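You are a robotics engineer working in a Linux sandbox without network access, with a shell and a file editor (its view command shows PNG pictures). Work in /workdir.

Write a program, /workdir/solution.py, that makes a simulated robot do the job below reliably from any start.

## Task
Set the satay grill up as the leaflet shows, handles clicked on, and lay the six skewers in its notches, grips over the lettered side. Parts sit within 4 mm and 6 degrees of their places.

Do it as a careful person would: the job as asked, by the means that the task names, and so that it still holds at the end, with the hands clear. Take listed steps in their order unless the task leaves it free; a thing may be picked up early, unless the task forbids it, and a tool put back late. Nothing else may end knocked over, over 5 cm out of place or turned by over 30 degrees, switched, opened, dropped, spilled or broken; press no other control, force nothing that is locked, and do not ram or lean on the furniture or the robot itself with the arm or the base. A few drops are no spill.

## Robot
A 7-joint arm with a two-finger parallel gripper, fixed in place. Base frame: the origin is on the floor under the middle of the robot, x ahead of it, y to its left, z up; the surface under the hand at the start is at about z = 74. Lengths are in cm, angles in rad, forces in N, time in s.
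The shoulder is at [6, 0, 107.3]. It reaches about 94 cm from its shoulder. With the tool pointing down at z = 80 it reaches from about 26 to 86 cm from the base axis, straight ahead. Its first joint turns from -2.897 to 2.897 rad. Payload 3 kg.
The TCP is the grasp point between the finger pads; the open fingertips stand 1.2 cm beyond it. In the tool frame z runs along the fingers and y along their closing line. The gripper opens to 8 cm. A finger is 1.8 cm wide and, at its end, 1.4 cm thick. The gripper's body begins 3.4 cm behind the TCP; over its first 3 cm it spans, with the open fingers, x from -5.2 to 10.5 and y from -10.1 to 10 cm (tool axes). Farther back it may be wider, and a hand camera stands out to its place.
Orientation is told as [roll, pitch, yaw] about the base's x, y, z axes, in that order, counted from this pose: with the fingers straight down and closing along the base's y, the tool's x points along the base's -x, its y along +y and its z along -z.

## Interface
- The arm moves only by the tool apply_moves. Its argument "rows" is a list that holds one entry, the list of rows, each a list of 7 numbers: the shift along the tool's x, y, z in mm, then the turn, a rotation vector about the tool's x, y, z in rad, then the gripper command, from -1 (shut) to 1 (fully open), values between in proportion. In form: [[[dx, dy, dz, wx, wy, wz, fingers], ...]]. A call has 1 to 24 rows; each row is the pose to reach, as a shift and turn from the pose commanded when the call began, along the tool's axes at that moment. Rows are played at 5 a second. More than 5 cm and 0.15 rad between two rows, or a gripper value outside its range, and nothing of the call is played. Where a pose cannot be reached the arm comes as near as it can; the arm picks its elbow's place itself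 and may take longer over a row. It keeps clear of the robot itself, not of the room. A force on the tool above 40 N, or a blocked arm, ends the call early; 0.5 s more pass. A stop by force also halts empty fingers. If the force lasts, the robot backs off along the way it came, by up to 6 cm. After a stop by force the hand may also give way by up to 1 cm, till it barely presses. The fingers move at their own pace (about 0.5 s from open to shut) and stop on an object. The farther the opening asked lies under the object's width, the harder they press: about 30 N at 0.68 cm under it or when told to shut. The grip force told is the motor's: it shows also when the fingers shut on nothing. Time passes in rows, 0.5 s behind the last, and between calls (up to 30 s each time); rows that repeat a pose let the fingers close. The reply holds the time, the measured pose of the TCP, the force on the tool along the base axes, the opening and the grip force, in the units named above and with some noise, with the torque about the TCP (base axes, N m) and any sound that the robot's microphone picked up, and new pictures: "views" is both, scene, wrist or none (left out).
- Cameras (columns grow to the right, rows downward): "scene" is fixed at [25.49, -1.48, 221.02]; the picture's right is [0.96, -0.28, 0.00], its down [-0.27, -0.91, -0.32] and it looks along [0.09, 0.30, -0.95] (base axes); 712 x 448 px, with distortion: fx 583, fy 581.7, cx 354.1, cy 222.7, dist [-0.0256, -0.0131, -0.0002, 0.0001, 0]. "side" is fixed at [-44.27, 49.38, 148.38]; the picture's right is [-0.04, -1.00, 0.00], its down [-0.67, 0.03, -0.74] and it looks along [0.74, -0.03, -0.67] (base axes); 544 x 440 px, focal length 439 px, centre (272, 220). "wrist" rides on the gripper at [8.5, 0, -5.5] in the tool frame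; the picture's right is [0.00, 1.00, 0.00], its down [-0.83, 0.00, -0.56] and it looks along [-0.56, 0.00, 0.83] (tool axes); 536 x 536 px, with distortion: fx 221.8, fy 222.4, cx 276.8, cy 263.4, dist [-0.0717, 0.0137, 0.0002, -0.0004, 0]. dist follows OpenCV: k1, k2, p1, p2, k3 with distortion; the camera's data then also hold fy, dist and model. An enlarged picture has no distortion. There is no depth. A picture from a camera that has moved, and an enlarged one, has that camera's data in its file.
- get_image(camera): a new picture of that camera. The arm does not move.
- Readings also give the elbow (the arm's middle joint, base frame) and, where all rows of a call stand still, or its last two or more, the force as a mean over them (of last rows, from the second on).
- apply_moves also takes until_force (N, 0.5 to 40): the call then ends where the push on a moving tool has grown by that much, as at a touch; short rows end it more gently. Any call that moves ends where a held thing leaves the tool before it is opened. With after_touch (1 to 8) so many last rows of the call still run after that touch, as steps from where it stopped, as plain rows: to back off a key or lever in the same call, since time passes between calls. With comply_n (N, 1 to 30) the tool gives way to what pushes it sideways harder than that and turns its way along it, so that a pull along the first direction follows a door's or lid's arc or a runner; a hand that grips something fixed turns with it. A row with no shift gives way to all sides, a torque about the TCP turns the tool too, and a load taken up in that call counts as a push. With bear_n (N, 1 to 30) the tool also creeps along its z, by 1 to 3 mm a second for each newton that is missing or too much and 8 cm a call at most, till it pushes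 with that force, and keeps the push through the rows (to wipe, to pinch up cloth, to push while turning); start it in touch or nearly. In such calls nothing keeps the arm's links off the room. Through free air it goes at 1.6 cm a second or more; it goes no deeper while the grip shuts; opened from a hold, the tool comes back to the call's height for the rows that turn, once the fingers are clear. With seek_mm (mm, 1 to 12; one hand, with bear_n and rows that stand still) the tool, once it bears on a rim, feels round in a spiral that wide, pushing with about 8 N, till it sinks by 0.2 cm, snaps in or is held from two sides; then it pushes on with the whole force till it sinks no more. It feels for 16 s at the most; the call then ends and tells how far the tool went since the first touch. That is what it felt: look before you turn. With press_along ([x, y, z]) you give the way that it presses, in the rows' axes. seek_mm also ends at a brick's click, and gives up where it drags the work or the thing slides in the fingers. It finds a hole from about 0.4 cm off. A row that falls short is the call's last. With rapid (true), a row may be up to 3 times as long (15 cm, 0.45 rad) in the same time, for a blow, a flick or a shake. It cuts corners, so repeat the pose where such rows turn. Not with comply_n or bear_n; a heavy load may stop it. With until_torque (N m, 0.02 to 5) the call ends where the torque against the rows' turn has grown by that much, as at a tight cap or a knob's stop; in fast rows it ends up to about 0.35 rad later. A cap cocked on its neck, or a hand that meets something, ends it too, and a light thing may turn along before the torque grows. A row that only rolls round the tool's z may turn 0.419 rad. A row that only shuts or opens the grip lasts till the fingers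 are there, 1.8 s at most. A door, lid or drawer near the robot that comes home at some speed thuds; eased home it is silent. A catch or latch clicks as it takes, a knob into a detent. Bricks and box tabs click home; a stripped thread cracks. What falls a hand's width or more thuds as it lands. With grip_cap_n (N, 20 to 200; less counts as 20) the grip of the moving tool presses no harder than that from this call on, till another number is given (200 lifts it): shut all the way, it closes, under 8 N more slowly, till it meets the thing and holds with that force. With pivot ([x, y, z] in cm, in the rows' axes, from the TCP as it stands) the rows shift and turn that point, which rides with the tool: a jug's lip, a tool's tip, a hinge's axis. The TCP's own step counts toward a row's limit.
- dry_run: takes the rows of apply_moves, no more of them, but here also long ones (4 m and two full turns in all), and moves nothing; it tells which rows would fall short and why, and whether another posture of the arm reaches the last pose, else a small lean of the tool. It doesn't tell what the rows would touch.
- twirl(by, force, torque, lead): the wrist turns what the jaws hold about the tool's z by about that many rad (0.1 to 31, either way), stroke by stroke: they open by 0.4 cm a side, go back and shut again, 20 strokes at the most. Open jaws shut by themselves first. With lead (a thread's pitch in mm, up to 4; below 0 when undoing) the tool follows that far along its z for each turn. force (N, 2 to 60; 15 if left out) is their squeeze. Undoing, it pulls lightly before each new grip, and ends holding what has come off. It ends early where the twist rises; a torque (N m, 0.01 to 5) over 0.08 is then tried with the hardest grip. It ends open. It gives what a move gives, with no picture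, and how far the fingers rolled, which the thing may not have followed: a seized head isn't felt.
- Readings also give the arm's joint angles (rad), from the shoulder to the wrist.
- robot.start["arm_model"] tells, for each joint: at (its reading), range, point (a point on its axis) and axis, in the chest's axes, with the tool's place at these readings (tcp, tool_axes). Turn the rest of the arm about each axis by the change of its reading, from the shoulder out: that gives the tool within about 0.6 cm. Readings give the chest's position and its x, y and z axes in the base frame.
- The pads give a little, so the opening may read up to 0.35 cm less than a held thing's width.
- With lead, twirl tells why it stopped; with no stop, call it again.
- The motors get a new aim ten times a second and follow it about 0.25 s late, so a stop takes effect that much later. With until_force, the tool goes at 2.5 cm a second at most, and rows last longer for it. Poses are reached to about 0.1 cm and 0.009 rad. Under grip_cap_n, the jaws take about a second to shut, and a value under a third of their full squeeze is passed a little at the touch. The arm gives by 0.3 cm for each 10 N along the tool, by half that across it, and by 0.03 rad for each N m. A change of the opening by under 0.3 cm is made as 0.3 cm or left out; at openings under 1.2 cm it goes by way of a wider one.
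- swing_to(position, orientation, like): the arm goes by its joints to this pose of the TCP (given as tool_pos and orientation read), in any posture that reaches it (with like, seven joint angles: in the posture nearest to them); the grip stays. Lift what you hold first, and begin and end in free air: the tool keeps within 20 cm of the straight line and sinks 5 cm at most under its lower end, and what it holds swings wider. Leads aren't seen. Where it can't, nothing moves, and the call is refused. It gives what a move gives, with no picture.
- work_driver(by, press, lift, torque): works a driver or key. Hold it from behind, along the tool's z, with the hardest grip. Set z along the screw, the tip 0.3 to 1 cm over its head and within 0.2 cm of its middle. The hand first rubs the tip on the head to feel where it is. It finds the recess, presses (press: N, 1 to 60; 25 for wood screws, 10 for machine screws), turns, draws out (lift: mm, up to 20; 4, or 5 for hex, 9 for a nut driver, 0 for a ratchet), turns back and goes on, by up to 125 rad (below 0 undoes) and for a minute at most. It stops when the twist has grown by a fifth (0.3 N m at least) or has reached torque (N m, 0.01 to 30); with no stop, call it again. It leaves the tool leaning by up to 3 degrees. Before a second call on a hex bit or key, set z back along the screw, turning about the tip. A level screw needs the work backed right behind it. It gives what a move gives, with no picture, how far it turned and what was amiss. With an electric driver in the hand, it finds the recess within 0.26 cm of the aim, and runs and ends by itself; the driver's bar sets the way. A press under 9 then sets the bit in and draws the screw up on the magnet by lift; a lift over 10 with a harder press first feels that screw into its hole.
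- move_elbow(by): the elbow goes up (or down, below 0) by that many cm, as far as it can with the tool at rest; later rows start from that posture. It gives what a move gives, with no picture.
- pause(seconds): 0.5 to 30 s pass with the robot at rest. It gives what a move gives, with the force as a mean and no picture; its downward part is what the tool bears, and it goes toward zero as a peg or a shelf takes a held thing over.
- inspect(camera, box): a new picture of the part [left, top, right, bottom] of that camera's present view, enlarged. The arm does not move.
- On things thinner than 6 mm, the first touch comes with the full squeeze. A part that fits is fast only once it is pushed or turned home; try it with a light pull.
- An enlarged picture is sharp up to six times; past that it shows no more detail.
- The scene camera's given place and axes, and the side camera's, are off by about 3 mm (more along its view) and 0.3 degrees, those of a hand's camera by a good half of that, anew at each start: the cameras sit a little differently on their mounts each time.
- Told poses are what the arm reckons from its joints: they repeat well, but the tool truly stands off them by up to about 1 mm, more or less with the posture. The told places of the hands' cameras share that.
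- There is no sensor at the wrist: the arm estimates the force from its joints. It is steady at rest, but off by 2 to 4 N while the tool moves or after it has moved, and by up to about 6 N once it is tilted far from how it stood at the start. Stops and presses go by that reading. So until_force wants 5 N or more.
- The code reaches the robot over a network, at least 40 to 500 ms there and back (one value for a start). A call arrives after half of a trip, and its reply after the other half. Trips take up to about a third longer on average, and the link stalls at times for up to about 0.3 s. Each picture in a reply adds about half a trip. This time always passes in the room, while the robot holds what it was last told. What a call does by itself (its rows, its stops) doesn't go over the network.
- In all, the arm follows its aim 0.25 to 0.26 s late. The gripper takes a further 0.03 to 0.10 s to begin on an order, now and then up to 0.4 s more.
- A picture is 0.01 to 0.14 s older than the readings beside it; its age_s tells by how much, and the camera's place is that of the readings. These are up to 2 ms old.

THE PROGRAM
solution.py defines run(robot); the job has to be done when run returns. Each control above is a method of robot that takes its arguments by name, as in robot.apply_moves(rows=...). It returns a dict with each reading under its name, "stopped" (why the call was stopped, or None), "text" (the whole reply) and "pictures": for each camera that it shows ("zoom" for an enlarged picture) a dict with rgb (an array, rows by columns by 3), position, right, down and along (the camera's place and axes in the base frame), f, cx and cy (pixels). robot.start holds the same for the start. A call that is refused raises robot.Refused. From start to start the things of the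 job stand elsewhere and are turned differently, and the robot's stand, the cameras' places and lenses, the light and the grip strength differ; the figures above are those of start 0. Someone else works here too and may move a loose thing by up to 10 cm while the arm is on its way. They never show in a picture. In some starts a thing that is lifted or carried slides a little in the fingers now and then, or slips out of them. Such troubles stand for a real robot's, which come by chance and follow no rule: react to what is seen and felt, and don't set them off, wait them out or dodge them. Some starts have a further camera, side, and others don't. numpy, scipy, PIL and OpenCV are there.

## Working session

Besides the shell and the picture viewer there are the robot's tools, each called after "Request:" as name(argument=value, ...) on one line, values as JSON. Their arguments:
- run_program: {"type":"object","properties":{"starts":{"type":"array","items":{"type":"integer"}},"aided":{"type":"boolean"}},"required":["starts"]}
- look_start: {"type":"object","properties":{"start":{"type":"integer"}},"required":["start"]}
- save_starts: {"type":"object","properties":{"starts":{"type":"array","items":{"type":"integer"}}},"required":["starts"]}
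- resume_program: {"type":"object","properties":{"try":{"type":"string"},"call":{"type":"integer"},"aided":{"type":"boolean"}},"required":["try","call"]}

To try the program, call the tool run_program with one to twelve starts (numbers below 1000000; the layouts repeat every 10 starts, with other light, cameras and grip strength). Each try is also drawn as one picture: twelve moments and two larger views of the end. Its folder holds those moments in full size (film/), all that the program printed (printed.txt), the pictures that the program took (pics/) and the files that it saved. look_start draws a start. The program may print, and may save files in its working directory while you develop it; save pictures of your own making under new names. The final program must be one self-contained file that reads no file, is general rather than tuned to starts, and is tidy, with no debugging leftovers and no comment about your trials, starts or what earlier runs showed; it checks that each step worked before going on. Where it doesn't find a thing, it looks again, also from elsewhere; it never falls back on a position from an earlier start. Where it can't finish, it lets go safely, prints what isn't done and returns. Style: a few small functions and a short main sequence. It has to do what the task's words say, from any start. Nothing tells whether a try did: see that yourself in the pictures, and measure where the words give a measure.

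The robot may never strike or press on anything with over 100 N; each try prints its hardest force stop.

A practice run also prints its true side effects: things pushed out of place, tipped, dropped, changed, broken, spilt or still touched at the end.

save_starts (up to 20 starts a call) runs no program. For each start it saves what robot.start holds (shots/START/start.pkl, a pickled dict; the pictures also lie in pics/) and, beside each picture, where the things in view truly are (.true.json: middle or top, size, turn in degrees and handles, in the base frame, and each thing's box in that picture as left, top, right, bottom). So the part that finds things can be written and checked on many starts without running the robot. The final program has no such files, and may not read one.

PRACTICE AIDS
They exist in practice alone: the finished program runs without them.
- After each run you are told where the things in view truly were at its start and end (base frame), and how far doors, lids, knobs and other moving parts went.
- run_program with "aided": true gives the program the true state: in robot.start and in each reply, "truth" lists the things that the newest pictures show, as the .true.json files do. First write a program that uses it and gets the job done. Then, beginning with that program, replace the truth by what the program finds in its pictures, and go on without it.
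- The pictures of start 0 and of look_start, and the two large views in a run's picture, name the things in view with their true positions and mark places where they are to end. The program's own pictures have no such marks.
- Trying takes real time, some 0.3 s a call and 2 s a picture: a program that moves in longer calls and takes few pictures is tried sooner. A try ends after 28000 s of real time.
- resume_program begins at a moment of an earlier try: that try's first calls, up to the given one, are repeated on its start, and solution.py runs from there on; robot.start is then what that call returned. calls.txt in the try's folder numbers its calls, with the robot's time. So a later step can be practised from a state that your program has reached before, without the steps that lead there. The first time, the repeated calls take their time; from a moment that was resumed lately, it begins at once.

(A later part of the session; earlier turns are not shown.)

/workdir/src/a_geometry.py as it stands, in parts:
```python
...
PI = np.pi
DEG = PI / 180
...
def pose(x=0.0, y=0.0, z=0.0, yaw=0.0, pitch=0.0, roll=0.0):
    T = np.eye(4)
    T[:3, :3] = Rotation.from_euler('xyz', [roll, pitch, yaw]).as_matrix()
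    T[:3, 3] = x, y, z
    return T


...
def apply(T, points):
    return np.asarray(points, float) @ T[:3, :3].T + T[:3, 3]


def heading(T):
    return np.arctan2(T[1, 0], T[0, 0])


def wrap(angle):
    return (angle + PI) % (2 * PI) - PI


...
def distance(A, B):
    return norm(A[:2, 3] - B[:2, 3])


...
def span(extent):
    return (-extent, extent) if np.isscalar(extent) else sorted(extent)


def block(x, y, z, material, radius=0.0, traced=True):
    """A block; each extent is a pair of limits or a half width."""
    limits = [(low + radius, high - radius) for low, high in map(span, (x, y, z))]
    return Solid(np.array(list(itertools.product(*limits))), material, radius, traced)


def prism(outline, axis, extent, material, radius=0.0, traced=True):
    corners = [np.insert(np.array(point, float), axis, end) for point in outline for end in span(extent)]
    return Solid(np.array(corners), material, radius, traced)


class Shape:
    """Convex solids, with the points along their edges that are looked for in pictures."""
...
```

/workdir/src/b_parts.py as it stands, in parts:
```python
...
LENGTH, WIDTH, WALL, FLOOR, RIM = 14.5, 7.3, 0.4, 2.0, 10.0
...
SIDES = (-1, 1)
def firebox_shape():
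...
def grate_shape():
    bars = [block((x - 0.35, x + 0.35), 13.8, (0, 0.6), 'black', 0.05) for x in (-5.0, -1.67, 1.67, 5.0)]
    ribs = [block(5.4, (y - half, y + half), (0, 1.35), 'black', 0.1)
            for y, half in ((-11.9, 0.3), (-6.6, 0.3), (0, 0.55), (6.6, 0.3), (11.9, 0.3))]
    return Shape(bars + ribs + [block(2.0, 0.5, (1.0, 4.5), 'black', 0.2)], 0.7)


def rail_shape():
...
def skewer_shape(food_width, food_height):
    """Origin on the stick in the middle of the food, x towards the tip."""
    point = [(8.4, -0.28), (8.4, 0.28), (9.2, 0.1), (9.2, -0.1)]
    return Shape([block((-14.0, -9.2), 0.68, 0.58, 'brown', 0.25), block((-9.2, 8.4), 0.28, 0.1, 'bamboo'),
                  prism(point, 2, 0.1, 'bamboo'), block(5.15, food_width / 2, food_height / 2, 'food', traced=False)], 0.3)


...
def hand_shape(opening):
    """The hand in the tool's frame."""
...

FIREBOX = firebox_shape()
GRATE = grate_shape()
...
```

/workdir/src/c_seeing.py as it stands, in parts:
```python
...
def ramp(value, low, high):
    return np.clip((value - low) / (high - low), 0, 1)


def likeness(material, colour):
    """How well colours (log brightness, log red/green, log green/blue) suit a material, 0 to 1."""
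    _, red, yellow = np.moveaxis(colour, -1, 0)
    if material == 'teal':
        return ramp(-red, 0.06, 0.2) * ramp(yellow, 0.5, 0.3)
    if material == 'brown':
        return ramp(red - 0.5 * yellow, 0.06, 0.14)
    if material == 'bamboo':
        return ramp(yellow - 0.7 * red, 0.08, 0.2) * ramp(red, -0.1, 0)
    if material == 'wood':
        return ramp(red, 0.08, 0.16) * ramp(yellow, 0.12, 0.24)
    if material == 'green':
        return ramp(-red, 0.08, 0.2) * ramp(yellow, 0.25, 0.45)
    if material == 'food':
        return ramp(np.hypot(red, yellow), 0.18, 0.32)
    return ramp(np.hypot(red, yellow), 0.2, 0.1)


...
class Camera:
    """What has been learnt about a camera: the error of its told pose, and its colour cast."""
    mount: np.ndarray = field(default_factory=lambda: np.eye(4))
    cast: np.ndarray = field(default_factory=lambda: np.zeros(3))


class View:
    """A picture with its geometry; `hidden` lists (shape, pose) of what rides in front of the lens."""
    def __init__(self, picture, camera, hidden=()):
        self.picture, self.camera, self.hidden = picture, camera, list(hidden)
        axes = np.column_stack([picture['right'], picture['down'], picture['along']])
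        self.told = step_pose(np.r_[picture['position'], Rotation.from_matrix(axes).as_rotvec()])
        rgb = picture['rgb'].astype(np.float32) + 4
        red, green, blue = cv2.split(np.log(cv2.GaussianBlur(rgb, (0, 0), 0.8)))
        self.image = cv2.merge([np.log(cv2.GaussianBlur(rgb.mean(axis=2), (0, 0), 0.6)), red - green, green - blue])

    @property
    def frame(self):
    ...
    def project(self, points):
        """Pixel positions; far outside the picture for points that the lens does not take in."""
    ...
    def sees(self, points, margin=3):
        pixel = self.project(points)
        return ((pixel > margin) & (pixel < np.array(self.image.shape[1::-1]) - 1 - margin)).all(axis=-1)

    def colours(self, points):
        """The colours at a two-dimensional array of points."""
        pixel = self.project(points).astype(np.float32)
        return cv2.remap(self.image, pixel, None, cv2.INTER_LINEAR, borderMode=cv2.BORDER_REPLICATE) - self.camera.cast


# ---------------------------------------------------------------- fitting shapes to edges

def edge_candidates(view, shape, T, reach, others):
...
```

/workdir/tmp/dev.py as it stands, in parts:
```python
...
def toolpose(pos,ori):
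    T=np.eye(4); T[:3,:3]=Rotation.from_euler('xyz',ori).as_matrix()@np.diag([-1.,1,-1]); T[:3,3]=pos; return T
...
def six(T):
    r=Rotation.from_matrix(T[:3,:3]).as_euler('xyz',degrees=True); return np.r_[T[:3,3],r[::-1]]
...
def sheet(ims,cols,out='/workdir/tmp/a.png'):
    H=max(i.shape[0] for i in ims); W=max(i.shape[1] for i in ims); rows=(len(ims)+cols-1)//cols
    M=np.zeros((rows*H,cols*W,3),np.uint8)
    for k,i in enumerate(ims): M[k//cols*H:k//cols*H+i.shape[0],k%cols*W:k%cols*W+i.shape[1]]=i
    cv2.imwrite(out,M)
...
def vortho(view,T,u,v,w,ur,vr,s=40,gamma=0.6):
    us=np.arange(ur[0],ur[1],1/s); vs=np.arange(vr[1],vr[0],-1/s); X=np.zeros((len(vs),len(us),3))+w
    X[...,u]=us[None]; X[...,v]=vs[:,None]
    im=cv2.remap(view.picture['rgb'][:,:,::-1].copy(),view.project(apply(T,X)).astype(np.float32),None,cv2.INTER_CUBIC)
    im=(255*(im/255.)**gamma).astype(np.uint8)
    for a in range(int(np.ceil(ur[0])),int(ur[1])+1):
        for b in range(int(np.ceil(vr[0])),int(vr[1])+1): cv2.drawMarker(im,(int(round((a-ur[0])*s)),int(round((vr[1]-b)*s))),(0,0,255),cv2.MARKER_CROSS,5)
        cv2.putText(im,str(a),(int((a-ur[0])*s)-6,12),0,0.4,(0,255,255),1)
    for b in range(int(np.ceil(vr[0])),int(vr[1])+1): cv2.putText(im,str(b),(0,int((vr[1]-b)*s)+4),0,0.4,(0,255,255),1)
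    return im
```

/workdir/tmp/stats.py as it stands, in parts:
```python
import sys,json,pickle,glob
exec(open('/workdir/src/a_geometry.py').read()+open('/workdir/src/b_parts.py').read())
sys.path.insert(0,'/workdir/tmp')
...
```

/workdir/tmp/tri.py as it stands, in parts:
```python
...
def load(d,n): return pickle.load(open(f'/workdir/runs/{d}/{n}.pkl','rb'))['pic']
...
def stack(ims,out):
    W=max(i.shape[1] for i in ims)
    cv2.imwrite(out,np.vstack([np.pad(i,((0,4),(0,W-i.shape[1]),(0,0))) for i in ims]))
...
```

View /workdir/tmp/a.png

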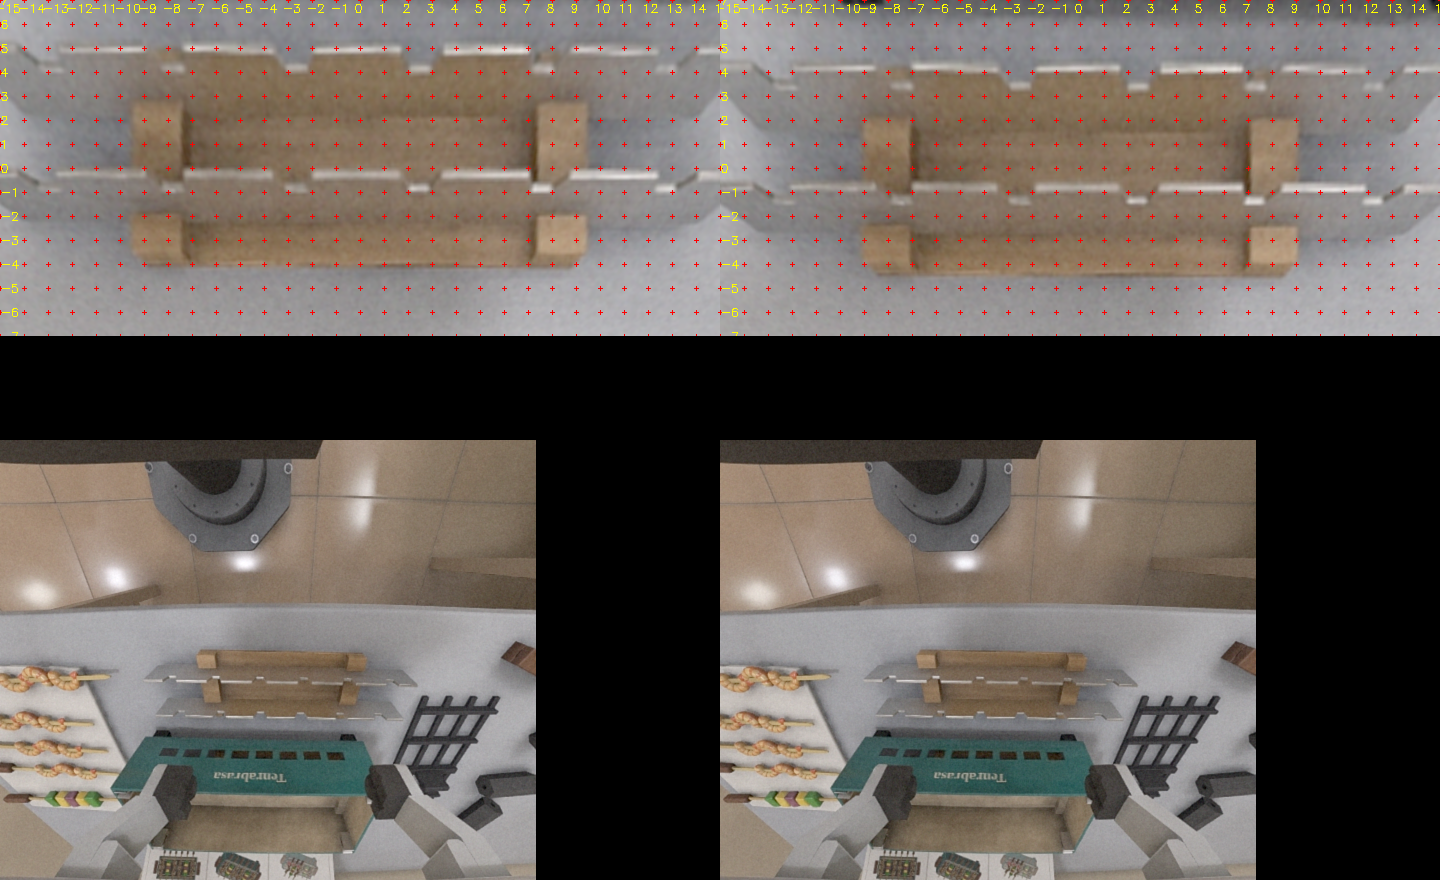

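View /workdir/tmp/b.png

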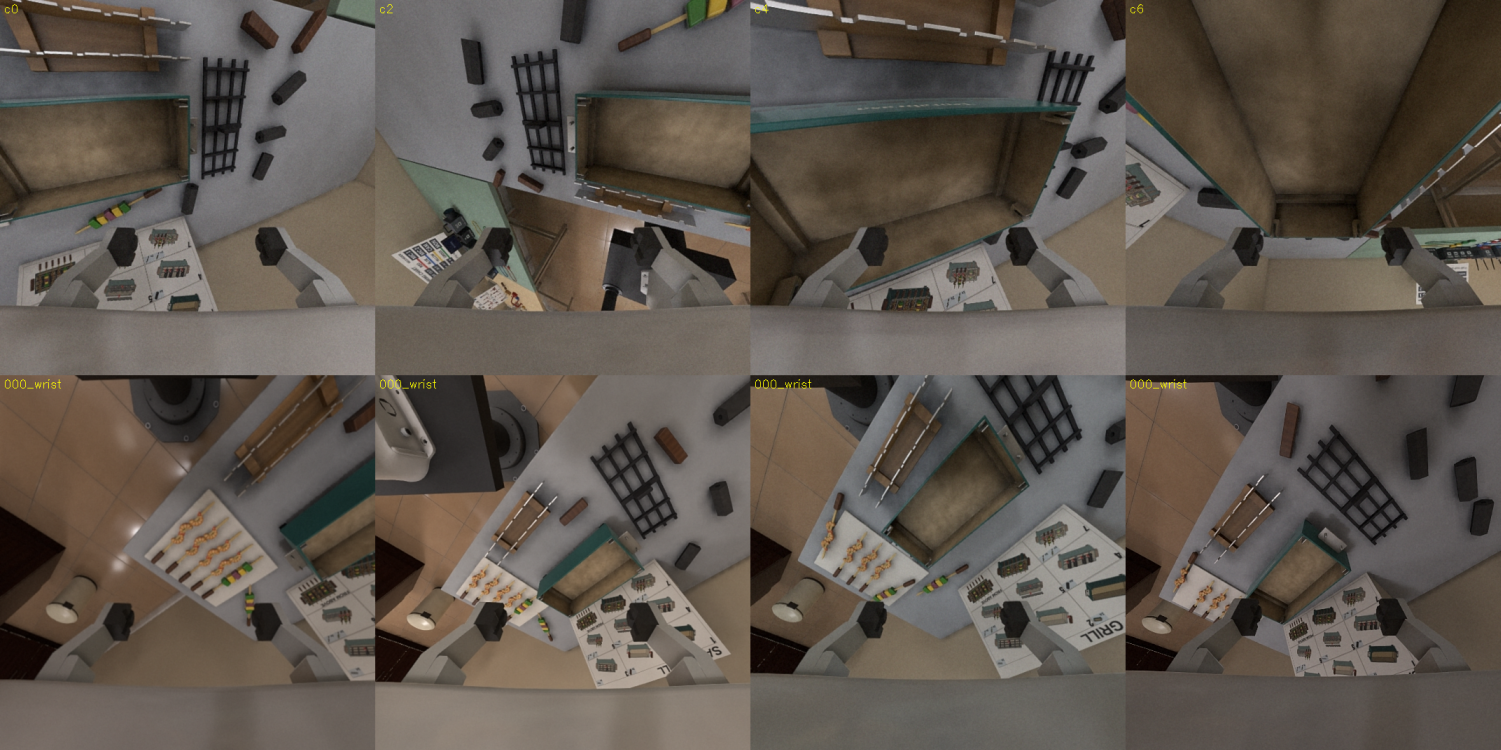

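```bash
cd /workdir; python3 - <<'EOF'
s=open('src/b_parts.py').read()
i=s.index('FIREBOX = firebox_shape()')
s=s[:i]+'''def leaflet_shape():
    """The leaning sheet, with the room from its top to the wall behind; origin under its lower edge."""
    return Shape([prism([(0, 0), (14.9, 25.7), (16, 25.7), (16, 0)], 0, 21, 'paper')], 1.5)


@dataclass(frozen=True)
class Patch:
    """Seen from above at height z, the material fills the rectangles inside and is absent from those outside."""
    material: str
    z: float
    inside: tuple
    outside: tuple


def ring(x, y, width):
    """Four rectangles round one of half widths x and y."""
    return (*(((side * x, side * (x + width)), y) for side in SIDES),
            *((x + width, (side * y, side * (y + width))) for side in SIDES))


def drawings(up):
    """A row of the leaflet's drawings, `up` from its lower edge."""
    y, z = up * np.sin(30 * DEG), up * np.cos(30 * DEG)
    return Patch('ink', z, tuple(((x - 3, x + 3), (y - 0.8, y + 0.8)) for x in (-13.6, 0, 13.6)),
                 (*(((x - 1, x + 1), (y - 1, y + 1)) for x in (-19.9, -6.8, 6.8, 19.9)), (17, (y - 2.4, y - 1.8))))


@dataclass(eq=False)
class Kind:
    """A kind of thing: its shape, its look from above, and after what turn it is the same again."""
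    name: str
    count: int
    shape: Shape
    patches: list
    turn_step: float
    period: float = PI
    rest: float = 0.0


def skewer_kind(name, count, food_width, food_height, food):
    grip = Patch('brown', 1.6, (((-13.8, -9.4), 0.5),), (((-14, -9.2), (1.1, 1.9)), ((-14, -9.2), (-1.9, -1.1))))
    pieces = Patch('food', 1.8, ((5, 1.2),), ((8, (2.0, 2.6)), (8, (-2.6, -2.0)), ((5.8, 7), 2), ((-7, -5.8), 2)))
    ends = Patch(food, 1.8, (((2.5, 5), 1.2), ((-5, -2.5), 1.2)), ())
    return Kind(name, count, skewer_shape(food_width, food_height), [grip, pieces, ends], 4 * DEG, 2 * PI, food_height / 2)


FIREBOX = Kind('firebox', 1, firebox_shape(), [Patch('rim', RIM, ring(13.9, 6.7, 0.8), ring(11.5, 4.3, 1.2))], 3 * DEG)
LEAFLET = Kind('leaflet', 1, leaflet_shape(), [drawings(up) for up in (4.7, 13.0, 21.6)], 5 * DEG, 2 * PI)
GRATE = Kind('grate', 1, grate_shape(),
             [Patch('black', 0.5, tuple(((x - 0.35, x + 0.35), 13.5) for x in (-5.0, -1.67, 1.67, 5.0)),
                    tuple(((x - 0.5, x + 0.5), 13.5) for x in (-6.7, -3.33, 0, 3.33, 6.7)))], 2 * DEG)
LOG = Kind('log', 4,
           Shape([prism([(1.95 * np.cos(a), 1.7 + 1.95 * np.sin(a)) for a in np.arange(6) * PI / 3], 0, 4.25, 'black')], 0.3),
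           [Patch('black', 1.8, ((4.0, 1.6),), ring(4.9, 2.5, 0.8))], 10 * DEG)
HANDLE = Kind('handle', 2, Shape([block(4.2, 1.1, (0, 1.35), 'brown'), block(4.2, 1.1, (1.3, 2.4), 'brown', 0.25)], 0.25),
              [Patch('brown', 1.3, ((4.0, 1.0),), ring(4.8, 1.9, 1.0))], 7.5 * DEG)
STAND = Kind('rail stand', 1,
             Shape([block(9.1, 4.2, (0, 0.5), 'wood'), *(block((side * 7.1, side * 9.1), 4.2, (0, 1.5), 'wood') for side in SIDES)]),
             [Patch('wood', 0.8, ((8.8, 3.9),), ring(9.8, 4.9, 1.5))], 5 * DEG)
RAIL = Kind('rail', 2, rail_shape(), [], 0, rest=0.5)
SHRIMP = skewer_kind('shrimp skewer', 4, 3.3, 1.4, 'orange')
VEGETABLE = skewer_kind('vegetable skewer', 2, 2.9, 1.7, 'green')
'''
open('src/b_parts.py','w').write(s)
s=open('src/c_seeing.py').read()
s=s.replace("""    if material == 'food':""","""    if material == 'orange':
        return ramp(red, 0.1, 0.2) * ramp(yellow, 0.15, 0.3) * ramp(yellow - 2.5 * red, 0.1, -0.1)
    if material == 'food':""")
s=s.replace("""# ---------------------------------------------------------------- fitting shapes to edges
""","""# ---------------------------------------------------------------- spotting things

CELL = 0.4


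class Chart:
    \"\"\"A view redrawn as seen from straight above, over a square about a centre.\"\"\"

    def __init__(self, view, centre, half):
        self.view, self.layers = view, {}
        steps = np.arange(-half, half, CELL)
        self.grid = np.stack([*np.meshgrid(centre[0] + steps, centre[1] + steps), np.full((len(steps),) * 2, centre[2])], -1)

    def layer(self, material, z):
        \"\"\"How much each cell at that height looks like the material.\"\"\"
        if (material, z) not in self.layers:
            points = self.grid + [0, 0, z]
            colour = self.view.colours(points).astype(np.float32)
            disc = cv2.getStructuringElement(cv2.MORPH_ELLIPSE, (int(7 / CELL),) * 2)
            darkness = cv2.morphologyEx(colour[..., 0], cv2.MORPH_BLACKHAT, disc)
            if material == 'rim':
                suits = ramp(cv2.morphologyEx(colour[..., 1], cv2.MORPH_BLACKHAT, disc), 0.08, 0.2)
            elif material == 'ink':
                suits = ramp(darkness, 0.1, 0.35)
            elif material == 'black':
                suits = ramp(darkness, 0.35, 0.8) * ramp(np.hypot(colour[..., 1], colour[..., 2]), 0.3, 0.18)
            elif material == 'brown':
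                suits = ramp(darkness, 0.15, 0.35) * likeness('brown', colour)
            else:
                suits = likeness(material, colour)
            self.layers[material, z] = (suits * self.view.sees(points)).astype(np.float32)
        return self.layers[material, z]

    def spot(self, kind, least=0.3):
        \"\"\"The places that look like this kind of thing, as (score, pose), best first.\"\"\"
        best, best_yaw = np.zeros((2, *self.grid.shape[:2]))
        for yaw in np.arange(0, kind.period, kind.turn_step):
            scores = [cv2.filter2D(self.layer(patch.material, patch.z), -1, stencil(patch, yaw), borderType=cv2.BORDER_CONSTANT)
                      for patch in kind.patches]
            score = np.prod(np.maximum(scores, 0.01), axis=0) ** (1 / len(scores))
            best_yaw[score > best], best = yaw, np.maximum(best, score)
        peaks = np.nonzero((best > least) & (best == ndimage.maximum_filter(best, int(4 / CELL))))
        spots = [(score, pose(*point + [0, 0, kind.rest], yaw))
                 for score, point, yaw in zip(best[peaks], self.grid[peaks], best_yaw[peaks])]
        return sorted(spots, key=lambda spot: -spot[0])


@lru_cache(2048)
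def stencil(patch, yaw):
    \"\"\"The filter that takes the mean inside a turned patch less the mean outside it.\"\"\"
    size = max(np.hypot(max(np.abs(span(x))), max(np.abs(span(y)))) for x, y in patch.inside + patch.outside)
    steps = CELL * np.arange(-int(size / CELL) - 1, int(size / CELL) + 2)
    turned = (steps[None] + 1j * steps[:, None]) * np.exp(-1j * yaw)

    def within(value, extent):
        low, high = span(extent)
        return ramp(np.minimum(value - low, high - value), -CELL / 2, CELL / 2)

    def mean(rectangles):
        cover = sum(within(turned.real, x) * within(turned.imag, y) for x, y in rectangles)
        return cover / max(np.sum(cover), 1)

    return (mean(patch.inside) - mean(patch.outside)).astype(np.float32)


# ---------------------------------------------------------------- fitting shapes to edges
""")
open('src/c_seeing.py','w').write(s)
EOF
cat >> tmp/dev.py <<'EOF'
def shot(s,c):
    d=pickle.load(open(f'/workdir/shots/{s}/start.pkl','rb'))
    return View(d['pictures'][c],Camera(),[(hand_shape(8.0),toolpose(d['tool_pos'],d['orientation']))])
def truth(s):
    T={}
    for c in ('scene','wrist','side'):
        for t in json.load(open(f'/workdir/shots/{s}/pics/000_{c}.true.json'))['things']: T[(t['name'],tuple(t['centre']))]=t
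    return list(T.values())
def true_poses(tr):
    out=[]
    for t in tr:
        n=t['name']; x,y,z=t['centre']; a=t['yaw']*DEG
        if 'firebox' in n: out.append((FIREBOX,pose(x,y,74,a)))
        elif 'grate' in n: out.append((GRATE,pose(x,y,z-2.25,a+PI/2)))
        elif 'log' in n: out.append((LOG,pose(x,y,z-1.7,a+PI/2)))
        elif 'handle' in n: out.append((HANDLE,pose(x,y,z-1.2,a+PI/2)))
        elif 'rail' in n: out.append((RAIL,pose(x,y,z-1.8,a)))
        elif 'skewer' in n: out.append((SHRIMP if 'shrimp' in n else VEGETABLE,pose(x,y,z,a+PI/2)@pose(2.4)))
    r=[T for k,T in out if k is RAIL]
    if len(r)==2: out.append((STAND,pose(*(r[0][:2,3]+r[1][:2,3])/2,74,heading(r[0]))))
    return out
EOF
cat > tmp/t10.py <<'EOF'
exec(open('/workdir/tmp/dev.py').read())
cam=sys.argv[1]
for s in map(int,sys.argv[2:]):
    v=shot(s,cam); tp=true_poses(truth(s)); B=tp[0][1]
    ringpts=np.array([(x,y,0) for x in np.arange(-30,31,1.5) for y in np.arange(-20,21,1.5) if abs(x)>18 or abs(y)>10])
    P=apply(B,ringpts); P=P[v.sees(P)]
    v.camera.cast=np.r_[0,np.median(v.colours(P[None])[0,:,1:],axis=0)]
    c=Chart(v,B[:3,3],65); t0=time.time(); line=f'{s} {v.camera.cast[1:]}'
    for k in (FIREBOX,LEAFLET,GRATE,STAND,HANDLE,LOG,SHRIMP,VEGETABLE):
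        line+=f' |{k.name[:3]}'
        for sc,T in c.spot(k,0.25)[:k.count+1]:
            if k is LEAFLET: line+=' %d%s'%(sc*100,six(inv(B)@T)[[0,1,3]].round().astype(int).tolist()); continue
            m=[(distance(T,U),abs(wrap((heading(T)-heading(U))*2*PI/k.period))*k.period/2/PI/DEG) for kk,U in tp if kk is k]
            d,a=min(m) if m else (99,0)
            line+=' %d%s'%(sc*100,'' if d<1.3 and a<8 else '~' if d<2.5 and a<15 else 'X')
    print(line,'%.1f'%(time.time()-t0))
EOF
python3 tmp/t10.py scene $(seq 0 19)
```

```text
0 [-0.    0.01] |fir 49X 47 |lea 83[-5, 47, -174] 80[-3, 38, -174] |gra |rai 60X 59 |han 99 98 42X |log 97 97 91 89 80X |shr 75 70 69 69 50X |veg 88 80 27X 9.3
1 [0.01 0.01] |fir 52 36X |lea 88[-11, 23, 7] 80[-13, 37, -178] |gra 70 52X |rai 54X 53X |han 96 95 38X |log 98 97 96 85 69X |shr 79 69 68 68 50X |veg 80 79 29X 8.8
2 [0.02 0.03] |fir 45X 39X |lea 89[-8, 22, 6] 84[-11, 45, -174] |gra 26 26X |rai 62~ 53X |han 99~ 38X 37X |log 98~ 90~ 81X 79~ 78~ |shr 79~ 74 74 72 52X |veg 82~ 77~ 29X 8.1
3 [ 0.05 -0.01] |fir 50 29X |lea 84[5, 26, 2] 60[18, 27, 2] |gra 71 55X |rai 70 58X |han 98 96 38X |log 97 97 95 84 77X |shr 74 74 73 72 53X |veg 85 82 30X 8.6
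4 [ 0.02 -0.03] |fir 30X 29X |lea 90[8, 16, -4] 61[-5, 17, -4] |gra 55 40X |rai 62X 51X |han 88 87 64X |log 97 97 97 96 60X |shr 71 67 66 64 48X |veg 77 76 30X 8.3
5 [0.12 0.07] |fir 35X 33 |lea 85[6, 22, 0] 59[-8, 22, 0] |gra 72 55X |rai 76 58X |han 97 93 36X |log 97 95 94 90 81X |shr 71 71 70 68 52X |veg 81~ 27X 8.5
6 [ 0.04 -0.01] |fir 45 45X |lea 89[1, 23, -8] 82[3, 37, 172] |gra 70 52X |rai 84 62X |han 98 98 38X |log 99 96 96 90 78X |shr 76 49X 49X 47X 46X |veg 40 8.4
7 [0.01 0.01] |fir 53 36X |lea 88[17, 18, -9] 80[20, 41, 171] |gra 80 61X |rai 76 65X |han 94 41X 41X |log 98 98 98 98 85X |shr 78 75 75 74 49X |veg 87 84 41X 8.5
8 [0.02 0.05] |fir 29 28X |lea 90[-9, 18, -1] 79[-10, 32, 179] |gra 60 46X |rai 65X 63X |han 99 98 43X |log 91 84X 76X 73X 67 |shr 77 76 76 75 49X |veg 86 83 31X 8.5
9 [0.05 0.03] |fir |lea 85[-4, -16, -177] 65[9, -15, -177] |gra 75 53X |rai 65 60X |han 96 91 44X |log 98 98 97 95 85X |shr 72 72 71 71 53X |veg 82 82 30X 8.5
10 [-0.03 -0.01] |fir 43 32X |lea 89[-1, 23, 6] 71[-6, 47, -174] |gra 76 59X |rai 87 63X |han 99 98 39X |log 98 97 92 92 69X |shr 74 71 70 69 56X |veg 83 79 27X 8.8
11 [ 0.02 -0.03] |fir 62~ 45X |lea 85[-11, 24, 7] 82[-13, 38, -178] |gra 79~ 55X |rai 69~ 66X |han 98~ 98~ 42X |log 98~ 98~ 98~ 83~ 73X |shr 74~ 73~ 72~ 71 53X |veg 86~ 85~ 31X 8.3
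12 [0.06 0.05] |fir 48X 42X |lea 89[-8, 23, 6] 77[-9, 38, -174] |gra 71 50X |rai 66 60X |han 99 98 40X |log 97 90~ 83 81 80X |shr 80 77 76 76 55X |veg 82 78 31X 8.1
13 [0.03 0.02] |fir 40 30X |lea 91[6, 26, 2] 79[-4, 40, 152] |gra 73 52X |rai 66X 57X |han 97 95 36X |log 98 97 97 93 78X |shr 72 72 71~ 69~ 53X |veg 85 82 28X 8.2
14 [0.05 0.06] |fir 25X 25X |lea 89[8, 16, -4] 59[-5, 17, -4] |gra 77 55X |rai 75X 71 |han 96 96 30X |log 98 98 97 96 77X |shr 71 70 69 54X 48X |veg 72 56 7.7
15 [0.04 0.02] |fir 58 32X |lea 80[7, 21, 0] 61[3, -52, 25] |gra 73 55X |rai 85 63X |han 97 95 43X |log 97 96 96 89 77X |shr 76 76 75 74 56X |veg 84 81~ 30X 8.0
16 [0.   0.02] |fir 44 27X |lea 84[1, 23, -8] 61[-12, 24, -8] |gra 75 57X |rai 55X 54X |han 96 95~ 41X |log 99 99 99 98 81X |shr 75 73 71 69 56X |veg 59 8.8
17 [0.08 0.06] |fir 27X 27X |lea 91[16, 19, -9] 60[4, 21, -9] |gra 68 54X |rai 58X 58X |han 93 35X 32X |log 98 98 97 94 87X |shr 70 69 68 67 41X |veg 78 60 37X 8.0
18 [0.03 0.01] |fir 28 26X |lea 93[-9, 18, -1] 64[-8, 39, 179] |gra 66 47X |rai 55X 54X |han 97 97 42X |log 98 82 71X 67X 64X |shr 74 72 71 41X 37X |veg 84 75 7.7
19 [0.06 0.03] |fir 31X 26X |lea 83[-3, -16, -177] 63[11, -16, 178] |gra 68 52X |rai 76 70X |han 99 97 38X |log 97 91 91 87 80X |shr 72 71 71 68 55X |veg 80 43 7.8
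```

```bash
cd /workdir; cat > tmp/t11.py <<'EOF'
exec(open('/workdir/tmp/dev.py').read())
cam=sys.argv[1]; ims=[]
for s in map(int,sys.argv[2:]):
    v=shot(s,cam); tp=true_poses(truth(s)); B=tp[0][1]
    ringpts=np.array([(x,y,0) for x in np.arange(-30,31,1.5) for y in np.arange(-20,21,1.5) if abs(x)>18 or abs(y)>10])
    P=apply(B,ringpts); P=P[v.sees(P)]
    v.camera.cast=np.r_[0,np.median(v.colours(P[None])[0,:,1:],axis=0)]
    c=Chart(v,B[:3,3],60)
    ims.append(cv2.remap(v.picture['rgb'][:,:,::-1].copy(),v.project(c.grid+[0,0,2]).astype(np.float32),None,cv2.INTER_LINEAR))
    for (m,z),k in ((('rim',RIM),FIREBOX),(('wood',0.8),STAND),(('black',1.8),LOG),(('ink',11.0),LEAFLET)):
        im=cv2.cvtColor((255*c.layer(m,z)).astype(np.uint8),cv2.COLOR_GRAY2BGR)
        for sc,T in c.spot(k,0.25)[:k.count+2]:
            p=((T[:2,3]-c.grid[0,0,:2])/CELL).astype(int); cv2.circle(im,p,3,(0,0,255),-1); cv2.putText(im,'%d'%(sc*100),p+3,0,0.45,(0,200,255),1)
        ims.append(im)
sheet(ims,5)
EOF
python3 tmp/t11.py scene 9 4 17 5
```

```text
(no output)
```

View /workdir/tmp/a.png

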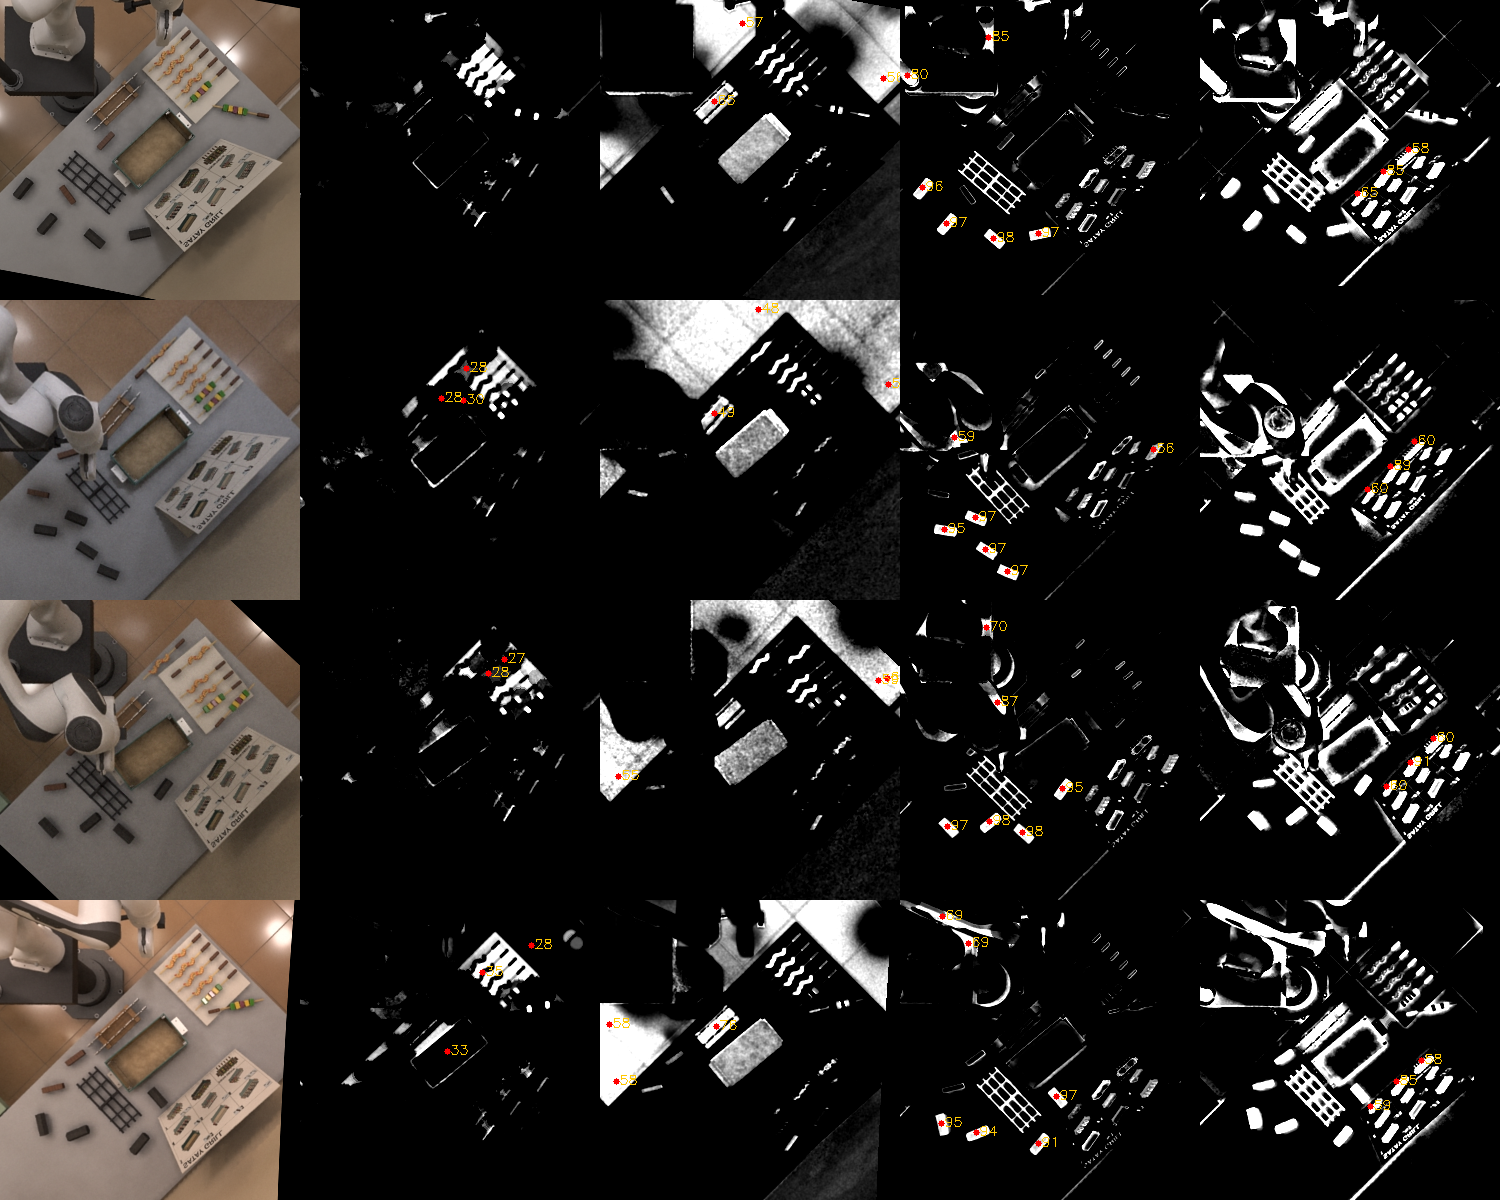

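```bash
cd /workdir; cat > tmp/t12.py <<'EOF'
exec(open('/workdir/tmp/dev.py').read())
for cam in ('scene','wrist'):
  R=[]
  for s in range(20):
    v=shot(s,cam); tp=true_poses(truth(s)); B=tp[0][1]
    ringpts=np.array([(x,y,0) for x in np.arange(-45,10,1.5) for y in np.arange(-20,21,1.5) if abs(x)>18 or abs(y)>10])
    if s%10==9: ringpts*=-1
    P=apply(B,ringpts); P=P[v.sees(P)]; P=P[v.project(P)[:,1]<(330 if cam=='wrist' else 999)]
    if len(P)<50: continue
    col=v.colours(P[None])[0]; col=col[col[:,0]>np.median(col[:,0])-0.2]
    cast=np.median(col[:,1:],axis=0)
    im=v.image.reshape(-1,3); im=im[(im[:,0]>np.percentile(im[:,0],20))&(im[:,0]<5.45)]
    warm=im[:,1]+im[:,2]
    grey=im[(warm<np.percentile(warm,35))]
    R.append(np.r_[cast,np.percentile(im[:,1:],20,axis=0)-cast,np.median(grey[:,1:],axis=0)-cast])
  print(cam); print(np.array(R).T)
EOF
python3 tmp/t12.py
```

```text
scene
[[-0.01  0.01  0.02  0.04  0.02  0.12  0.03  0.01  0.02  0.05 -0.03  0.02  0.06  0.03  0.04  0.03 -0.    0.07  0.03  0.06]
 [ 0.    0.01  0.03 -0.01 -0.03  0.07 -0.01  0.01  0.05  0.03 -0.01 -0.03  0.05  0.02  0.05  0.01  0.01  0.05  0.    0.03]
 [-0.01  0.   -0.   -0.   -0.    0.01  0.01 -0.   -0.   -0.    0.    0.    0.01  0.    0.01 -0.    0.    0.01  0.01  0.  ]
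 [ 0.    0.    0.   -0.    0.01  0.01  0.01 -0.   -0.    0.01  0.01  0.    0.    0.    0.01  0.01  0.    0.01  0.01  0.01]
 [-0.01  0.   -0.   -0.   -0.    0.    0.   -0.   -0.   -0.    0.    0.    0.01  0.    0.01 -0.   -0.    0.    0.01  0.  ]
 [-0.    0.    0.   -0.    0.01  0.01  0.01 -0.   -0.    0.01  0.01 -0.    0.    0.    0.01  0.01 -0.    0.01  0.01  0.01]]
wrist
[[-0.02  0.2   0.07  0.01  0.04  0.22  0.03  0.02  0.03  0.04 -0.05  0.25  0.03  0.06  0.02  0.05  0.03  0.06  0.04  0.04]
 [-0.02  0.3   0.06 -0.02 -0.01  0.32  0.01  0.02  0.06  0.01 -0.05  0.31  0.04  0.05  0.09  0.02  0.05  0.04  0.04  0.03]
 [ 0.01 -0.13  0.   -0.    0.   -0.13  0.01  0.    0.    0.03  0.   -0.15  0.    0.    0.02  0.02  0.01  0.    0.01  0.  ]
 [ 0.01 -0.24  0.    0.    0.   -0.24  0.03  0.01  0.01  0.05  0.01 -0.26  0.01  0.01  0.01  0.05  0.01  0.01  0.02  0.01]
 [ 0.   -0.13 -0.   -0.   -0.   -0.14  0.    0.    0.    0.02  0.   -0.15  0.    0.    0.01  0.02  0.    0.    0.    0.  ]
 [ 0.   -0.24  0.   -0.   -0.   -0.24  0.01  0.01  0.    0.04  0.01 -0.27  0.01  0.01  0.01  0.04  0.    0.    0.01  0.  ]]
```

```bash
cd /workdir; python3 - <<'EOF'
s=open('src/b_parts.py').read()
s=s.replace("[Patch('rim', RIM, ring(13.9, 6.7, 0.8), ring(11.5, 4.3, 1.2))]","[Patch('wood', RIM, ((13.8, 6.6),), ring(14.4, 7.2, 1.2))]")
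s=s.replace("""def drawings(up):
    \"\"\"A row of the leaflet's drawings, `up` from its lower edge.\"\"\"
    y, z = up * np.sin(30 * DEG), up * np.cos(30 * DEG)
    return Patch('ink', z, tuple(((x - 3, x + 3), (y - 0.8, y + 0.8)) for x in (-13.6, 0, 13.6)),
                 (*(((x - 1, x + 1), (y - 1, y + 1)) for x in (-19.9, -6.8, 6.8, 19.9)), (17, (y - 2.4, y - 1.8))))
""","""def drawings(up):
    \"\"\"A row of the leaflet's drawings, `up` from its lower edge.\"\"\"
    y, z = up * np.sin(30 * DEG), up * np.cos(30 * DEG)
    return Patch('ink', z, tuple(((x - 3, x + 3), (y - 0.8, y + 0.8)) for x in (-13.6, 0, 13.6)),
                 tuple(((x - 1, x + 1), (y - 1, y + 1)) for x in (-19.9, -6.8, 6.8, 19.9)))
""")
s=s.replace("[drawings(up) for up in (4.7, 13.0, 21.6)], 5 * DEG","[*map(drawings, (4.7, 13.0, 21.6)), Patch('ink', 24.3, (((-20, -3), (13.7, 14.4)),), (((0, 19), (13.7, 14.4)),))],\n               5 * DEG")
open('src/b_parts.py','w').write(s)
s=open('src/c_seeing.py').read()
s=s.replace("""            if material == 'rim':
                suits = ramp(cv2.morphologyEx(colour[..., 1], cv2.MORPH_BLACKHAT, disc), 0.08, 0.2)
            elif material == 'ink':""","""            if material == 'ink':""")
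s=s.replace("return (mean(patch.inside) - mean(patch.outside))","return (mean(patch.inside) - 1.8 * mean(patch.outside))")
s=s.replace(", borderType=cv2.BORDER_CONSTANT)",")")
s=s.replace("return ramp(red, 0.08, 0.16) * ramp(yellow, 0.12, 0.24)","return ramp(red, 0.05, 0.12) * ramp(yellow, 0.11, 0.2)")
s=s.replace("""    cast: np.ndarray = field(default_factory=lambda: np.zeros(3))
""","""    greys: list = field(default_factory=list)

    @property
    def cast(self):
        return np.r_[0, np.median(self.greys[:7], axis=0)]
""")
s=s.replace("""red - green, green - blue])
""","""red - green, green - blue])
        camera.greys.append(np.percentile(self.image[::4, ::4, 1:], 20, axis=(0, 1)))
""")
open('src/c_seeing.py','w').write(s)
for f in ('tmp/t10.py','tmp/t11.py'):
    L=[l for l in open(f) if not any(k in l for k in ('ringpts','cast=np'))]
    open(f,'w').write(''.join(L).replace("('rim',RIM)","('wood',RIM)"))
EOF
(python3 tmp/t10.py scene $(seq 0 9) > tmp/o1 &  python3 tmp/t10.py scene $(seq 10 19) > tmp/o2; wait); cat tmp/o1 tmp/o2 | cut -d']' -f2-
```

```text
 |fir 55 52X |lea 79[-2, 25, 6] 57[-50, -12, -134] |gra |rai 68 56X |han 99 99 45X |log 97 97 89 88 70X |shr 76 71 71 71 28X |veg 87 80 10.0
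 |fir 95 46X |lea 85[-12, 23, 2] 59[36, -47, -178] |gra 62 44X |rai 61 40X |han 95 95 37X |log 98 97 96 85 63X |shr 78 68 67 67 30X |veg 79 78 9.5
 |fir 94~ 41X |lea 89[-8, 23, 6] 67[-9, 28, -169] |gra |rai 74~ 42X |han 99~ 39X 39X |log 98~ 90~ 79~ 78~ 72X |shr 79~ 74 74 72 28X |veg 81~ 77~ 9.7
 |fir 97 46X |lea 40[-30, -1, -168] 39[20, 27, 22] |gra 63 46X |rai 79 56X |han 98 96 39X |log 97 97 95 84 64X |shr 74 73 73 71 30X |veg 85 82 27X 9.1
 |fir 93 43X |lea 82[9, 16, -4] 49[9, -9, 56] |gra 47 35X |rai 56~ 39X |han 91 89 66X |log 97 97 97 95 56X |shr 69 68 66 64 30X |veg 78 77 8.8
 |fir 94 42X |lea 81[6, 22, 0] 49[-52, -2, -115] |gra 66 49X |rai 82 44X |han 97 93 36X |log 97 95 94 90 82X |shr 70 69 69 67 35X |veg 81~ 9.5
 |fir 70 48X |lea 89[1, 23, -8] 55[-7, 37, 142] |gra 60 42X |rai 90 60X |han 98 98 38X |log 99 96 95 90 63X |shr 76 31X 29X |veg 40 9.7
 |fir 96 49X |lea 55[8, 43, 161] 53[-40, 10, -134] |gra 72 50X |rai 84 68X |han 93 41X 41X |log 98 98 98 98 75X |shr 77 75 74 74 30X |veg 86 83 32X 9.4
 |fir 82 50X |lea 86[-10, 18, -1] 65[-10, 24, -176] |gra 52 34X |rai 63X 54X |han 99 98 45X |log 91 75X 67 65X 59X |shr 77 76 76 75 32X |veg 85 82 9.4
 |fir 95 47X |lea 82[-3, -16, 178] 46[3, 9, 103] |gra 69 46X |rai 77 46X |han 97 92 43X |log 98 98 97 95 78X |shr 72 71 71 71 37X |veg 83 82 9.8
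 |fir 93 42X |lea 89[-1, 24, 6] 56[-1, 29, -169] |gra 68 51X |rai 92 52X |han 99 98 39X |log 98 97 87 86 69X |shr 73 70 69 68 41X |veg 83 79 10.7
 |fir 96~ 55X |lea 83[-13, 24, 2] 49[-28, 46, -178] |gra 69~ 45X |rai 82~ 47X |han 98~ 98~ 43X |log 98~ 98~ 97~ 82~ 59X |shr 72~ 72~ 71~ 69 44X |veg 84~ 84~ 9.4
 |fir 93 46X |lea 89[-8, 24, 6] 57[-21, 27, -169] |gra 62 40X |rai 75 44X |han 99 98 40X |log 97 90~ 82 81 71X |shr 79 75 75 74 32X |veg 81 77 9.9
 |fir 96 43X |lea 86[5, 28, 2] 49[-26, 8, 177] |gra 66 44X |rai 67X 61 |han 97 95 35X |log 98 97 96 93 64X |shr 71 71 70~ 68~ 35X |veg 85 82 25X 9.3
 |fir 94 46X |lea 84[8, 16, -4] 54[-50, 12, -99] |gra 71 49X |rai 76 53X |han 96 96 30X |log 98 98 97 96 74X |shr 70 69 68 30X 25X |veg 71 56 26X 9.0
 |fir 95 55X |lea 75[7, 21, -5] 44[6, -10, 40] |gra 65 47X |rai 88 42X |han 98 96 42X |log 96 96 96 89 77X |shr 76 75 74 73 43X |veg 83 81~ 8.8
 |fir 96 33X |lea 79[1, 23, -8] 63[-47, 8, -98] |gra 68 50X |rai 48X 41X |han 96 96~ 42X |log 99 99 99 98 79X |shr 73 73 71 70 50X |veg 59 9.7
 |fir 93 71X |lea 86[17, 19, -9] 58[-40, 14, -139] |gra 62 46X |rai 47X 47X |han 94 34X 33X |log 98 97 97 94 83X |shr 71 70 69 68 30X |veg 79 61 30X 9.3
 |fir 94 58X |lea 88[-9, 19, -1] 53[-10, 40, -176] |gra 61 41X |rai 57 39X |han 97 97 40X |log 98 82 67X 64X 62X |shr 72 69 69 31X 30X |veg 83 74 9.4
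 |fir 95 49X |lea 78[-3, -16, 178] 55[0, 35, 113] |gra 61~ 44X |rai 81 52X |han 99 97 39X |log 97 91 90 86 69X |shr 70 70 70 67 31X |veg 80 41 9.4
```

```bash
cd /workdir; ls runs/008_start3/pics | head -12; cat runs/008_start3/pics/$(ls runs/008_start3/pics | grep json | sed -n 6p) | head -c 900; df -h /workdir | tail -1; python3 - <<'EOF'
import json
t=json.load(open('/workdir/shots/1/pics/000_scene.true.json')); print(t.keys()); print([x for x in t['things'] if 'shrimp' in x['name']][0]); print({k:v for k,v in t.items() if k!='things'})
EOF
cat > tmp/t13.py <<'EOF'
exec(open('/workdir/tmp/dev.py').read())
ims=[]
for s in (1,2,7,6,3,10):
    v=shot(s,'scene'); tp=true_poses(truth(s))
    sk=[T for k,T in tp if k is SHRIMP]; T=sk[2]; 
    yaw=heading(T) if np.cos(heading(T)-heading(tp[0][1]))>0 else heading(T)+PI
    ims.append(vortho(v,pose(*T[:2,3],74.8,yaw),0,1,0,(-21,21),(-19,21),s=11,gamma=0.9))
sheet(ims,3)
EOF
sed -i 's/        for b in range(int(np.ceil(vr\[0\])),int(vr\[1\])+1): cv2.drawMarker/        if s<20 and a%5: continue\n        for b in range(int(np.ceil(vr[0])),int(vr[1])+1):\n          if s>=20 or b%5==0: cv2.drawMarker/' tmp/dev.py; python3 tmp/t13.py
```

```text
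000_scene.json
000_scene.png
000_side.json
000_side.png
000_wrist.json
000_wrist.png
004_wrist.json
004_wrist.png
008_wrist.json
008_wrist.png
011_wrist.json
011_wrist.png
{"position": [51.84, 9.07, 107.49], "right": [-0.9995, 0.0323, -0.0036], "down": [0.0246, 0.8271, 0.5615], "along": [0.0211, 0.5611, -0.8275], "f": 221.8, "cx": 276.8, "cy": 263.4, "fy": 222.4, "dist": [-0.0717, 0.0137, 0.0002, -0.0004, 0], "model": "radial", "age_s": 0.037}/dev/vda        252G  1.7G   80G   3% /
dict_keys(['time_s', 'things'])
{'name': 'shrimp skewer', 'centre': [64.1, -4.0, 75.1], 'size': [3.5, 23.2, 1.4], 'yaw': -128.0, 'tilt': 21, 'foot_top_z': [73.6, 76.7], 'box': [493, 169, 552, 229]}
{'time_s': 0.0}
```

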